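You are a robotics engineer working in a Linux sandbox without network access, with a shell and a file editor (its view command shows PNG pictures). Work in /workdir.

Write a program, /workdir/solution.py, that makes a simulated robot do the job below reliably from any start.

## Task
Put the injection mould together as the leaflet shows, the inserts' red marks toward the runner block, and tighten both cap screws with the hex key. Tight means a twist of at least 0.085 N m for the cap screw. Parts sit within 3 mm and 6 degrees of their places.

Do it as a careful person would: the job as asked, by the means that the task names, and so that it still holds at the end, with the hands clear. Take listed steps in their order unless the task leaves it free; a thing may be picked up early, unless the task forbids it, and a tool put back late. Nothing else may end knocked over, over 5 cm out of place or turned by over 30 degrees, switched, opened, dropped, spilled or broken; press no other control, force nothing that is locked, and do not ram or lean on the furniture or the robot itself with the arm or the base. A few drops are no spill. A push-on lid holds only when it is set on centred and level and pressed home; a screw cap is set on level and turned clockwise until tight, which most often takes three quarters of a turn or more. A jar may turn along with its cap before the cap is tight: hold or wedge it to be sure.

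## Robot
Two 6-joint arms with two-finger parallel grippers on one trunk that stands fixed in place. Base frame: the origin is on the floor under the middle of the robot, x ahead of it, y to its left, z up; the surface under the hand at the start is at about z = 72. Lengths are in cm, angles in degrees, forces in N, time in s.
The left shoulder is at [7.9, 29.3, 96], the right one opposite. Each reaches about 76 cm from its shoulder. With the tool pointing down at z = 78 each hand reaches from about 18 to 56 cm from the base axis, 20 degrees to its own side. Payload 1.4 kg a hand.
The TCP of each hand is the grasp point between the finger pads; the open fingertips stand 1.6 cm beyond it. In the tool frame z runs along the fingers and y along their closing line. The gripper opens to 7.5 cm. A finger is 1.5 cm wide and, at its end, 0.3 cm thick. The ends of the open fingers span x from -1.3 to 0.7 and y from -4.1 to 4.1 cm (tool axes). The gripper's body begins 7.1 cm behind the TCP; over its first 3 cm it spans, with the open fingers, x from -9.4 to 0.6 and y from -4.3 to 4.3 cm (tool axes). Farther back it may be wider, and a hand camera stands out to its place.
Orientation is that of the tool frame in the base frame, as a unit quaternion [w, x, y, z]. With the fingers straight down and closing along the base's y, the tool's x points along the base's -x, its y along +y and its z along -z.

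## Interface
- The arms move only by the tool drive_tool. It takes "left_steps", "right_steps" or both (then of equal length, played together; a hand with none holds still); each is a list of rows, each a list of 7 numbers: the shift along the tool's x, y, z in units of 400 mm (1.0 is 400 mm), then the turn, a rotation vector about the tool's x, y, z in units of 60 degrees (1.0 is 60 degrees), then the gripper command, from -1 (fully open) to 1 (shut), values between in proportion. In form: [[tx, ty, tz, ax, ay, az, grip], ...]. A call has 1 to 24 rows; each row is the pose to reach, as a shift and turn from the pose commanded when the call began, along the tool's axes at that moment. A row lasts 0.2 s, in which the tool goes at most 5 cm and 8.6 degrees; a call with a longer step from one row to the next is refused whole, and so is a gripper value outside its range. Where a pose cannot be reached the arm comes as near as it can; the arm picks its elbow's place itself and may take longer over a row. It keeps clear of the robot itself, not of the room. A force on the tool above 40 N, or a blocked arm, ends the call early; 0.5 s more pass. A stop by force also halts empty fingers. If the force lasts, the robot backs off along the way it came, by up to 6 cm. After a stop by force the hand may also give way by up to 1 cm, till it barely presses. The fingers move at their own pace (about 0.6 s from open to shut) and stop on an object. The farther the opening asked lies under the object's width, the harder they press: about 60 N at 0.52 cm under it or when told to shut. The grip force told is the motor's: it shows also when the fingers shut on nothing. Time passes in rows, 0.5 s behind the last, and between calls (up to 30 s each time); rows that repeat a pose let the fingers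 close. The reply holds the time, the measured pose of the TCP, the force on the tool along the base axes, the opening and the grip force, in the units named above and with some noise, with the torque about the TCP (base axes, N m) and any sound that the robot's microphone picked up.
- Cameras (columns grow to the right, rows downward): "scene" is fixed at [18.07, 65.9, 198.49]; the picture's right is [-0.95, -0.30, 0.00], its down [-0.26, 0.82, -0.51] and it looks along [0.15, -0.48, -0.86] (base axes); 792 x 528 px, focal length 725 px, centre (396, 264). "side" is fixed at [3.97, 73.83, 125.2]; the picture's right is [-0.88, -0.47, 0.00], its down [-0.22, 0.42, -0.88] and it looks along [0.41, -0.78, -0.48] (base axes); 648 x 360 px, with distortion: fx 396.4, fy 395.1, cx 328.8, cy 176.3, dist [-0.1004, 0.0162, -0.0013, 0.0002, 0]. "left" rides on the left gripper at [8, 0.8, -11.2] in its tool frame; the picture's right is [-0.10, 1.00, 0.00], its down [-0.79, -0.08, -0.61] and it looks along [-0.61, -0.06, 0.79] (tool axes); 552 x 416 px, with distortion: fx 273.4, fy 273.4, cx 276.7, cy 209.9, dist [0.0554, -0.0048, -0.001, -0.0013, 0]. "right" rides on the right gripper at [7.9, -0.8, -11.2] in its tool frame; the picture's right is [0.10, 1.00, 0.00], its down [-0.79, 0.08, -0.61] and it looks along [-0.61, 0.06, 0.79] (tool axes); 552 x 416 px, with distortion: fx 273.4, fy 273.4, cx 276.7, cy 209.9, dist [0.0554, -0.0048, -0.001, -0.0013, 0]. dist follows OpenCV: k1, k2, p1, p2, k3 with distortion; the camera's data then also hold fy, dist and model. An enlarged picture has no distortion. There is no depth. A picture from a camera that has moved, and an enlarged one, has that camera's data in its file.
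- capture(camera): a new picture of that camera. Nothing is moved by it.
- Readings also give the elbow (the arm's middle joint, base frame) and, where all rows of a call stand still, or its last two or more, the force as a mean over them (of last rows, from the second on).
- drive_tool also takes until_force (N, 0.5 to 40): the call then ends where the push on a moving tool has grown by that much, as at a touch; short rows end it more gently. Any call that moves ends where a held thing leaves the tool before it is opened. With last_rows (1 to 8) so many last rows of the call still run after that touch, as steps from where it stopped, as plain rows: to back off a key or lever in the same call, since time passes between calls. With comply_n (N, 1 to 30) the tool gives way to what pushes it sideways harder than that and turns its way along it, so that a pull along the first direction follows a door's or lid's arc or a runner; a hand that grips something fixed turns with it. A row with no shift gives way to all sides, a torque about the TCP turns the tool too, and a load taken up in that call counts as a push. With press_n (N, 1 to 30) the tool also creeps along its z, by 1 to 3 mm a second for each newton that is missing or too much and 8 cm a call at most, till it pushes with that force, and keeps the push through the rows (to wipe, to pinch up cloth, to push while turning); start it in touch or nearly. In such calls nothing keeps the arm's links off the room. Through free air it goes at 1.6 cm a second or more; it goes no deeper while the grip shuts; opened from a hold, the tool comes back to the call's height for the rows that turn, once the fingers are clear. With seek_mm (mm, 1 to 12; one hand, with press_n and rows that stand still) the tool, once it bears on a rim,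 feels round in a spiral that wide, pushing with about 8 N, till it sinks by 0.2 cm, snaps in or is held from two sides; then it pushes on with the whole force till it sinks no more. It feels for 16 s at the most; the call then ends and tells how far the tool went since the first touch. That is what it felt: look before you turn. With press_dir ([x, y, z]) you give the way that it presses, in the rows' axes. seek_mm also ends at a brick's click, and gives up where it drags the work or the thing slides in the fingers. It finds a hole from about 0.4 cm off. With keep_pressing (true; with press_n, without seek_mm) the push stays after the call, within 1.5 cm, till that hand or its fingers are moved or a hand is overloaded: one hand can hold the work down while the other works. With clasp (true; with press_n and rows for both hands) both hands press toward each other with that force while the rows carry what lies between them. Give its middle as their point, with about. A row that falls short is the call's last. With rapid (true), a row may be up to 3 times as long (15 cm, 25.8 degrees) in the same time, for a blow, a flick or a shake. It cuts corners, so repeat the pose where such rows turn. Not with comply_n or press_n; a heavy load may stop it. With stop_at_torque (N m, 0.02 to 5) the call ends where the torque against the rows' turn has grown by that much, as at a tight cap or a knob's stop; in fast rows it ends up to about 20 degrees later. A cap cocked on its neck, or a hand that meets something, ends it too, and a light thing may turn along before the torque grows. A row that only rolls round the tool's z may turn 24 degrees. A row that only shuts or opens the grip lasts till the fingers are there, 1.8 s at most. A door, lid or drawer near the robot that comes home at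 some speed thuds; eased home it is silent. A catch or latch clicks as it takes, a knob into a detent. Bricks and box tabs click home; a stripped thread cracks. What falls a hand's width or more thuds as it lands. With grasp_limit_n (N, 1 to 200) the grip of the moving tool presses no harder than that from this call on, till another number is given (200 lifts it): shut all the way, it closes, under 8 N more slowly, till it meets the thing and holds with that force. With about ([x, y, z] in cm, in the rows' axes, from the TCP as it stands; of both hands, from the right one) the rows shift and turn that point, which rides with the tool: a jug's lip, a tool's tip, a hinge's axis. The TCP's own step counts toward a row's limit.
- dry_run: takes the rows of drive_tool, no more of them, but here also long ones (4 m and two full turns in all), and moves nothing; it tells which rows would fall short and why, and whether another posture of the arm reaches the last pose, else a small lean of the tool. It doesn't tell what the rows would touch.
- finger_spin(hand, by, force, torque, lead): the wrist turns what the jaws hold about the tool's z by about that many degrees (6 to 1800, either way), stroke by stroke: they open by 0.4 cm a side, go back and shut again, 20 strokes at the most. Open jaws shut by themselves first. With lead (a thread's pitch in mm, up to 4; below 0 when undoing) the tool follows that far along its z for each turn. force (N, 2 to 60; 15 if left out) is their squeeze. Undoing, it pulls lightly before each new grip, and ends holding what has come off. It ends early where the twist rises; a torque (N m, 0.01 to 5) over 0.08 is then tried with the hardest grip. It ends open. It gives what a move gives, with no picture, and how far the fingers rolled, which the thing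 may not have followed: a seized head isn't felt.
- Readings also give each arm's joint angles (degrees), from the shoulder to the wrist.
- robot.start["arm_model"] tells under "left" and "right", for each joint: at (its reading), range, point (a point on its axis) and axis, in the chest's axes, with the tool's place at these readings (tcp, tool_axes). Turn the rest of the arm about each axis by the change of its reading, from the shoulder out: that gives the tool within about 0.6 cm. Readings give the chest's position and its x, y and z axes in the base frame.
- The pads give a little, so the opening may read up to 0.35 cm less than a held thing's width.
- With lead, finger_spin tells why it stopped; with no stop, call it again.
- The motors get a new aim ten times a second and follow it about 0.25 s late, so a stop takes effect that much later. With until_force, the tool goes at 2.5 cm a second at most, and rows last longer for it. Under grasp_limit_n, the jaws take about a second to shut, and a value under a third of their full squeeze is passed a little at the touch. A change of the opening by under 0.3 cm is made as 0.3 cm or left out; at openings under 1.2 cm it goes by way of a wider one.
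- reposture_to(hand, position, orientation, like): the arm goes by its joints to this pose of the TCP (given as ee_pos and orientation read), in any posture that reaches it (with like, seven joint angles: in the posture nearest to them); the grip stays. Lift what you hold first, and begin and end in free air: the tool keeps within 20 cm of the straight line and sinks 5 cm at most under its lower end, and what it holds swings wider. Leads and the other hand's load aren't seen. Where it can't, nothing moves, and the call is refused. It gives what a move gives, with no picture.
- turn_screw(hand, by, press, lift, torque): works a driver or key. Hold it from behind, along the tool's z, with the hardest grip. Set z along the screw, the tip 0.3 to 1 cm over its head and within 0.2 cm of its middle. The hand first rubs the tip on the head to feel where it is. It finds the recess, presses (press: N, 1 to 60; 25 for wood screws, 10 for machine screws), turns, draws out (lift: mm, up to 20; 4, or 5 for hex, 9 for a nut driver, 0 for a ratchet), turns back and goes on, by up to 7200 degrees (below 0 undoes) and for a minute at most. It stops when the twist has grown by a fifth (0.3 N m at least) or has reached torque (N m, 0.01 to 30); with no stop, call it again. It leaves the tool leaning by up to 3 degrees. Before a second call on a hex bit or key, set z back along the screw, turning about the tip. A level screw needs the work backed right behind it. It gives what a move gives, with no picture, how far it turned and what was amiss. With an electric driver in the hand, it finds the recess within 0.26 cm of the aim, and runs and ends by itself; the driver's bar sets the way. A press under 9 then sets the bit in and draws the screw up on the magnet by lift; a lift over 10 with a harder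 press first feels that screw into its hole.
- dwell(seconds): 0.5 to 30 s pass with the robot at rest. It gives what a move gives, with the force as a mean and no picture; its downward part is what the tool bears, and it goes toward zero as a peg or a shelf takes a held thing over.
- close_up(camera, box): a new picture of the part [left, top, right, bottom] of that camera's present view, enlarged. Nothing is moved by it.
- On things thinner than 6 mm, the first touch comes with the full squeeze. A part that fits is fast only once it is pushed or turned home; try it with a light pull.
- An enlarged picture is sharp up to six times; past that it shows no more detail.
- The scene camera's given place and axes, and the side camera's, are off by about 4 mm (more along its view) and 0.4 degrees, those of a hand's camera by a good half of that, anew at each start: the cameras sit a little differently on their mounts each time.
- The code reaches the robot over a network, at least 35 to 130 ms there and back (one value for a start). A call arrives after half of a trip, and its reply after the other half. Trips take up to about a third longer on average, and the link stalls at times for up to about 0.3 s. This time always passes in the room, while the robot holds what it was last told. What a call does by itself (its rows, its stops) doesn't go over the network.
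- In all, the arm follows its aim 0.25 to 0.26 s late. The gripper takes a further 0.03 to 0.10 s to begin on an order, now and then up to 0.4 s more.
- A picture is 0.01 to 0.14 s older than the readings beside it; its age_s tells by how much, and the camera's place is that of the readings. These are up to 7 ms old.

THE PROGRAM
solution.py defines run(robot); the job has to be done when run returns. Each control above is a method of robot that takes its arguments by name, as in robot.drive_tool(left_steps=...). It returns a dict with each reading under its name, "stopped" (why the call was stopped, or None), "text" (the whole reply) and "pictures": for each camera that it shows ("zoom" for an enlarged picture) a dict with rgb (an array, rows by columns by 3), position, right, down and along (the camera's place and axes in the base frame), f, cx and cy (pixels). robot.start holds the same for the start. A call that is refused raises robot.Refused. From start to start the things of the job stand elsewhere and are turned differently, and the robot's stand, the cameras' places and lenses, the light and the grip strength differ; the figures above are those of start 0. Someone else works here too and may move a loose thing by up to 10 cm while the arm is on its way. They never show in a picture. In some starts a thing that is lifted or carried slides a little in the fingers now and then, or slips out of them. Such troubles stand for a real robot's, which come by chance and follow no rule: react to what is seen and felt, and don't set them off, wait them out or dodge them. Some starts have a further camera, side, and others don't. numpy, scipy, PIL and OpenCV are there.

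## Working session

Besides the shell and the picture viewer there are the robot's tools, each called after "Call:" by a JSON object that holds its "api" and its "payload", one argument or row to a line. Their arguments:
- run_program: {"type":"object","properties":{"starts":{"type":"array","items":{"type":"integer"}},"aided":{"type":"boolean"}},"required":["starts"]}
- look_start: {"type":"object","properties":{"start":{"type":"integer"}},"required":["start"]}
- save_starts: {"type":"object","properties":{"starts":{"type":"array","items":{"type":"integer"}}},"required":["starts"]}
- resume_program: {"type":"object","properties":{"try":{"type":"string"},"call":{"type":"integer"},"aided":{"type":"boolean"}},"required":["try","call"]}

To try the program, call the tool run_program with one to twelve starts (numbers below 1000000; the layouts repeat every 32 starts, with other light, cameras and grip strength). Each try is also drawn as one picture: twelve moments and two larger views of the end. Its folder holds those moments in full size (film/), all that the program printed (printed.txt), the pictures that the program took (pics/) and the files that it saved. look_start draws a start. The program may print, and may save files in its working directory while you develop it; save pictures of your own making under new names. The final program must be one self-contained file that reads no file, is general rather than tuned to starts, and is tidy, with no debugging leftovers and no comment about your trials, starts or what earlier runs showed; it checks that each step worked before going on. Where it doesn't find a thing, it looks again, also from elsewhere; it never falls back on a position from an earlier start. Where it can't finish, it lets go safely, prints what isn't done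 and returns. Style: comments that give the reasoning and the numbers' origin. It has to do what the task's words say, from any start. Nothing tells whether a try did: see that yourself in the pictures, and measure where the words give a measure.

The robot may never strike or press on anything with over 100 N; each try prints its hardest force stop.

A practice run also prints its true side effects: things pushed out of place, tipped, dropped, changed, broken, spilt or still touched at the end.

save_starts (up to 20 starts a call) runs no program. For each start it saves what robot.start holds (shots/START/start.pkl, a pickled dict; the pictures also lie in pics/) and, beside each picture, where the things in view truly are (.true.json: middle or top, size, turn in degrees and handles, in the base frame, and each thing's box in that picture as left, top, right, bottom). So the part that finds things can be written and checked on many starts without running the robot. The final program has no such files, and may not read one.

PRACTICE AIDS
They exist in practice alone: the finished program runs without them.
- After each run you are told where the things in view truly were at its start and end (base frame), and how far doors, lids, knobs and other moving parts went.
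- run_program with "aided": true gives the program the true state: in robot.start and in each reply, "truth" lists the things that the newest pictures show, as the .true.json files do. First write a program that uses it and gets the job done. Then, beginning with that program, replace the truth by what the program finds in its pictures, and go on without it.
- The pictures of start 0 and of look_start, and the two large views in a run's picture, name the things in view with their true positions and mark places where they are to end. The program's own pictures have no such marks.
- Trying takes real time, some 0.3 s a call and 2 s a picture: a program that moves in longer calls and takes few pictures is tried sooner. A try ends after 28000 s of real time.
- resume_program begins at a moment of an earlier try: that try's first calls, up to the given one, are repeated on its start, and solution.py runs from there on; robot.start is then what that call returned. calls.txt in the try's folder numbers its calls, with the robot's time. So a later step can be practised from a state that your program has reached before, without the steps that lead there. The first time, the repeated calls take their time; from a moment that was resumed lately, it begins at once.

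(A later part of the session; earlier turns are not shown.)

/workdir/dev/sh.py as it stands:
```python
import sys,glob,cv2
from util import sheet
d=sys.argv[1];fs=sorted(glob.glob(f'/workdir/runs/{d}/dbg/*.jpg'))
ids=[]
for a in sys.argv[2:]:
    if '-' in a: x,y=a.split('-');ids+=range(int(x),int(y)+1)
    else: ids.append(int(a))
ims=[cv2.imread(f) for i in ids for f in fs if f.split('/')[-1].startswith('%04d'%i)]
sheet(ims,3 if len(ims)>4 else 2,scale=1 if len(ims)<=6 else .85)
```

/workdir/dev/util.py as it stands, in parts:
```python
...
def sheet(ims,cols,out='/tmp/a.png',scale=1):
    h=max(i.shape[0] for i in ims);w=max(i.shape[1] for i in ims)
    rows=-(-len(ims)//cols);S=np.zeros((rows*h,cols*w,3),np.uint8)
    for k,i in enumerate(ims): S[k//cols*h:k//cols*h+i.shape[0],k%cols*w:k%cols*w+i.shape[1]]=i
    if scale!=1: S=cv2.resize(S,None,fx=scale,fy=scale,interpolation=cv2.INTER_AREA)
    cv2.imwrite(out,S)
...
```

Call:
{"api": "run_program", "payload": {
  "starts": [23,10,7],
  "aided": true
}}

```text
start 23: the program ran to its end; ended at 69 s after 57 calls; force stops 0; side effects: none; picture: runs/016_start23/film.png
truly, at the start (base frame, cm): guide pillar middle [49.0, 34.5, 76.0], turned -90.0 degrees; guide pillar middle [49.0, 30.0, 76.0], turned -90.0 degrees; guide pillar middle [49.0, 25.5, 76.0], turned -90.0 degrees; guide pillar middle [49.0, 21.0, 76.0], turned -90.0 degrees; brass sprue pin middle [41.5, 20.6, 74.9], turned -90.0 degrees; runner block middle [26.5, -1.8, 74.0], turned -100.0 degrees; cavity insert middle [55.4, 26.3, 74.0], turned -3.0 degrees; cavity insert middle [58.4, 43.6, 73.2], turned -132.0 degrees; core pin middle [44.9, 38.2, 74.1], turned -124.0 degrees; core pin middle [48.2, 6.8,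 74.1], turned 128.0 degrees; core pin middle [37.6, 20.0, 74.1], turned 27.0 degrees; core pin middle [26.6, 25.6, 74.1], turned 15.0 degrees; mould plate middle [49.6, -43.4, 73.5], turned -2.0 degrees; sprue bush middle [32.0, -35.0, 75.4], turned -90.0 degrees; locating ring middle [25.4, -38.2, 73.3], turned 176.0 degrees; cap screw middle [39.6, -20.9, 73.2], turned 50.0 degrees
truly, at the end (base frame, cm): guide pillar middle [49.0, 34.5, 76.0], turned -90.0 degrees; guide pillar middle [49.0, 30.0, 76.0], turned -90.0 degrees; guide pillar middle [49.0, 25.5, 76.0], turned -90.0 degrees; guide pillar middle [49.0, 21.0, 76.0], turned -90.0 degrees; brass sprue pin middle [39.5, -4.5, 75.0], turned -165.0 degrees; runner block middle [26.6, -1.2, 74.0], turned -98.0 degrees; cavity insert middle [55.4, 26.3, 74.0], turned -3.0 degrees; cavity insert middle [58.4, 43.6, 73.2], turned -132.0 degrees; core pin middle [48.2, 6.8, 74.1], turned 128.0 degrees; core pin middle [37.6, 20.0, 74.1], turned 27.0 degrees; core pin middle [26.6, 25.6, 74.1], turned 15.0 degrees; mould plate middle [49.6, -43.4, 73.5], turned -2.0 degrees; sprue bush middle [32.0, -35.0, 75.4], turned -90.0 degrees; locating ring middle [25.4, -38.2, 73.3], turned 176.0 degrees; cap screw middle [39.6, -20.9, 73.2], turned 50.0 degrees; cap screw middle [42.6, -21.3, 73.2], turned -130.0 degrees
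SETBACK the runner block isn't held as it should be

start 10: the program ran to its end; ended at 606 s after 567 calls; force stops 0; side effects: none; picture: runs/016_start10/film.png
truly, at the start (base frame, cm): guide pillar middle [54.0, 29.5, 76.0], turned -90.0 degrees; guide pillar middle [54.0, 25.0, 76.0], turned -90.0 degrees; guide pillar middle [54.0, 20.5, 76.0], turned -90.0 degrees; guide pillar middle [54.0, 16.0, 76.0], turned -90.0 degrees; brass sprue pin middle [46.5, 15.6, 74.9], turned -90.0 degrees; runner block middle [43.6, 8.6, 74.0], turned -94.0 degrees; cavity insert middle [30.1, 15.4, 74.0], turned 55.0 degrees; cavity insert middle [59.0, 8.3, 74.0], turned 44.0 degrees; core pin middle [31.5, 35.0, 73.3], turned 129.0 degrees; core pin middle [37.2, 17.5, 74.1], turned 23.0 degrees; core pin middle [38.4, 13.7, 74.1], turned 18.0 degrees; core pin middle [51.9, 35.5, 73.3], turned -141.0 degrees; mould plate middle [54.5, -47.8, 73.5], turned -2.0 degrees; sprue bush middle [37.0, -40.0, 75.4], turned -90.0 degrees; locating ring middle [36.8, -25.9, 73.3], turned -113.0 degrees; cap screw middle [36.9, -13.2, 73.2], turned 92.0 degrees
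truly, at the end (base frame, cm): guide pillar middle [54.0, 29.5, 76.0], turned -90.0 degrees; guide pillar middle [54.0, 25.0, 76.0], turned -90.0 degrees; guide pillar middle [54.0, 20.5, 76.0], turned -90.0 degrees; guide pillar middle [54.0, 16.0, 76.0], turned -90.0 degrees; brass sprue pin middle [44.5, -9.5, 75.0], turned -75.0 degrees; runner block middle [44.4, -9.5, 75.6], turned 90.0 degrees; cavity insert middle [44.4, -13.1, 75.6], turned -90.0 degrees; cavity insert middle [59.0, 8.3, 74.0], turned 44.0 degrees; core pin middle [31.5, 35.0, 73.3], turned 129.0 degrees; core pin middle [37.2, 17.5, 74.1], turned 23.0 degrees; core pin middle [38.4, 13.7, 74.1], turned 18.0 degrees; core pin middle [51.9, 35.5, 73.3], turned -141.0 degrees; mould plate middle [54.5, -47.8, 73.5], turned -2.0 degrees; sprue bush middle [37.0, -40.0, 75.4], turned -90.0 degrees; locating ring middle [36.8, -25.9, 73.3], turned -113.0 degrees; cap screw middle [37.0, -13.2, 73.2], turned 20.0 degrees
runner block right A:ok,(-0.11,-0.07),(-0.07,-0.04),ok B:ok,(-0.12,-0.04),(-0.09,-0.04),ok C:ok,ok,(-0.05,-0.01),ok D:(-0.12,-0.07),(-0.08,-0.03),(-0.04,-0.02),(-0.08,-0.01) E:ok,ok,(-0.10,-0.04),(-0.11,-0.01)
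cavity insert right A:ok,ok,ok,ok B:ok,ok,ok,ok C:ok,ok,ok,ok D:ok,(-0.03,-0.01),(-0.03,0.01),(-0.02,0.01) E:ok,ok,ok,ok

start 7: the program ran to its end; ended at 69 s after 52 calls; force stops 0; side effects: none; picture: runs/016_start7/film.png
truly, at the start (base frame, cm): guide pillar middle [54.0, 34.5, 76.0], turned -90.0 degrees; guide pillar middle [54.0, 30.0, 76.0], turned -90.0 degrees; guide pillar middle [54.0, 25.5, 76.0], turned -90.0 degrees; guide pillar middle [54.0, 21.0, 76.0], turned -90.0 degrees; brass sprue pin middle [46.5, 20.6, 74.9], turned -90.0 degrees; runner block middle [34.8, 13.8, 74.0], turned 134.0 degrees; cavity insert middle [43.7, 12.5, 74.0], turned -160.0 degrees; cavity insert middle [53.7, 6.3, 74.0], turned 168.0 degrees; core pin middle [61.2, 33.2, 74.1], turned 39.0 degrees; core pin middle [32.1, 26.2, 74.1], turned 14.0 degrees; core pin middle [48.0, 42.2, 73.3], turned 55.0 degrees; core pin middle [55.8, 41.5, 73.3], turned 19.0 degrees; mould plate middle [55.0, -42.1, 73.5], turned -107.0 degrees; sprue bush middle [37.0, -35.0, 75.4], turned -90.0 degrees; locating ring middle [32.4, -36.5, 73.3], turned -158.0 degrees; cap screw middle [49.4, -23.0, 73.2], turned -90.0 degrees
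truly, at the end (base frame, cm): guide pillar middle [54.0, 34.5, 76.0], turned -90.0 degrees; guide pillar middle [54.0, 30.0, 76.0], turned -90.0 degrees; guide pillar middle [54.0, 25.5, 76.0], turned -90.0 degrees; guide pillar middle [54.0, 21.0, 76.0], turned -90.0 degrees; brass sprue pin middle [44.5, -4.5, 75.0], turned -165.0 degrees; runner block middle [32.0, 5.1, 74.0], turned 138.0 degrees; cavity insert middle [43.7, 12.5, 74.0], turned -160.0 degrees; cavity insert middle [53.7, 6.3, 74.0], turned 168.0 degrees; core pin middle [61.2, 33.2, 74.1], turned 39.0 degrees; core pin middle [32.1, 26.2, 74.1], turned 14.0 degrees; core pin middle [48.0, 42.2, 73.3], turned 55.0 degrees; core pin middle [55.8, 41.5, 73.3], turned 19.0 degrees; mould plate middle [55.0, -42.1, 73.5], turned -107.0 degrees; sprue bush middle [37.0, -35.0, 75.4], turned -90.0 degrees; locating ring middle [32.4, -36.5, 73.3], turned -158.0 degrees; cap screw middle [49.4, -23.0, 73.2], turned -90.0 degrees
SETBACK the runner block isn't where it was
```

```bash
cd /workdir && tail -22 runs/016_start23/log.txt | cut -c1-160; tail -5 runs/016_start7/log.txt | cut -c1-160; n=$(ls runs/016_start23/dbg | wc -l); ./p dev/sh.py 016_start23 $((n-3))-$n
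```

```text
  look #14 left t=43.4 ok=True 379/392 [ 0.15 -0.16  0.11  0.5   0.19  0.03]
  look  left t=43.4 ok=True 328/339 [-0.01  0.    0.02 -0.03 -0.04  0.04]
  track #15 brass sprue pin True 0.91/117 [ 0.01 -0.02  0.01  0.08  0.16 -0.  ]
> take runner block
    follow 21 [ 75.72 -68.82  70.5   -3.49   0.01  38.7 ] err [-0.   -0.93  0.18 -0.58  0.7   0.2 ] tip [0.08 0.24 0.2 ]
    follow 23 [ 81.11  43.82 -16.14 -18.58   0.4   26.6 ] err [-0.03 -0.71  0.01 -0.44  1.08  0.31] tip [-0.    0.48  0.35]
  look #16 right t=58.0 ok=True 339/347 [0.33 0.37 0.38 0.96 0.71 0.13]
  track #17 runner block True 0.82/275 [ 0.03 -0.   -0.08 -0.05  0.59 -0.  ]
    follow 4 [-0.61  3.92 -1.1  -1.39 -0.19  0.48] err [ 0.09 -0.15  0.1  -0.39 -0.12  0.12] tip [0.07 0.13 0.03]
  track #18 runner block True 0.88/278 [ 0.05 -0.05 -0.03 -0.11 -0.19 -0.14]
    follow 3 [-0.1   2.01  0.58 -2.37  0.1  -0.26] err [ 0.07  0.1   0.53 -0.03 -0.06 -0.05] tip [-0.24 -0.31 -0.21]
  track #19 runner block True 0.87/282 [-0.04 -0.02  0.03  0.32  0.15  0.09]
    follow 2 [-0.24  0.29 -1.69  1.05  0.29  0.31] err [-0.13 -0.2  -0.03 -0.06  0.08  0.2 ] tip [0.13 0.06 0.12]
  track #20 runner block True 0.85/280 [-0.01 -0.01 -0.01 -0.35  0.07 -0.3 ]
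    follow 1 [ 0.32 -0.01  0.86 -0.64 -0.42 -0.69] err [-0.1  -0.11  0.06  0.07  0.03  0.09] tip [ 0.03 -0.06  0.05]
  track #21 runner block True 0.85/280 [ 0.09  0.07  0.03 -0.07 -0.07  0.28]
    jerk [-0.   0.4  0. ] -> [-0.07  0.05 -0.02  0.05  0.42  0.  ]
  track #22 runner block True 0.85/281 [-0.03  0.   -0.02  0.35  0.04  0.13]
    STOP drive_tool stopped in row 6 (right hand): the held thing left the tool; the commanded pose is now the measured one
    follow 5 [-0.07 -4.34 -1.67  6.01 -0.    0.07] err [-0.06 -0.7  -0.47  0.48 -0.02  0.03] tip [0.2  0.23 0.59]
  track #23 runner block False 0.18/277 [0. 0. 0. 0. 0. 0.]
  track #24 runner block False 0.25/288 [0. 0. 0. 0. 0. 0.]
> take runner block
    follow 19 [ 65.6  -65.37  62.62   8.11  14.2   42.8 ] err [-0.13 -0.8   0.02  0.22 -0.02  0.51] tip [-0.05 -0.13  0.28]
    follow 22 [ 76.59  76.53 -78.68   9.06  -1.91 -97.19] err [ 0.17 -1.47  1.17  0.55 -0.2   0.2 ] tip [-0.3  -0.21  0.76]
  look #20 right t=68.9 ok=True 285/358 [ 1.83  2.35  1.32 -1.42 -0.01 -0.22]
  track #21 runner block False 0.00/287 [0. 0. 0. 0. 0. 0.]
```

View /tmp/a.png

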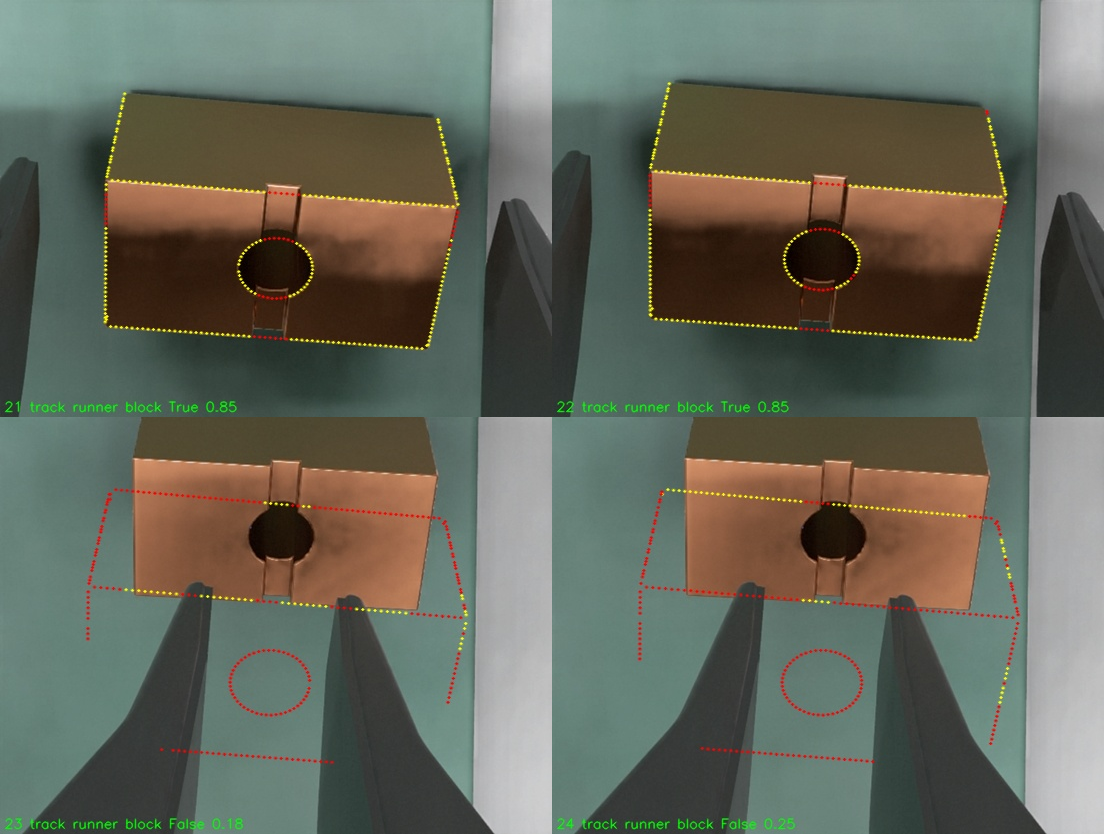

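```bash
cd /workdir && ./p - <<'E'
import cv2,glob
from util import sheet
ims=[cv2.imread(f'/workdir/shots/{i}/pics/000_{c}.png') for i,c in((1,'left'),(2,'right'),(9,'left'),(14,'right'),(21,'right'),(27,'left'))]
sheet(ims,3)
ims=[cv2.resize(cv2.imread(f'/workdir/shots/{i}/pics/000_scene.png'),(396,264),interpolation=cv2.INTER_AREA) for i in range(1,32,2)]
sheet(ims,4,'/tmp/b.png')
E
```

```text
(no output)
```

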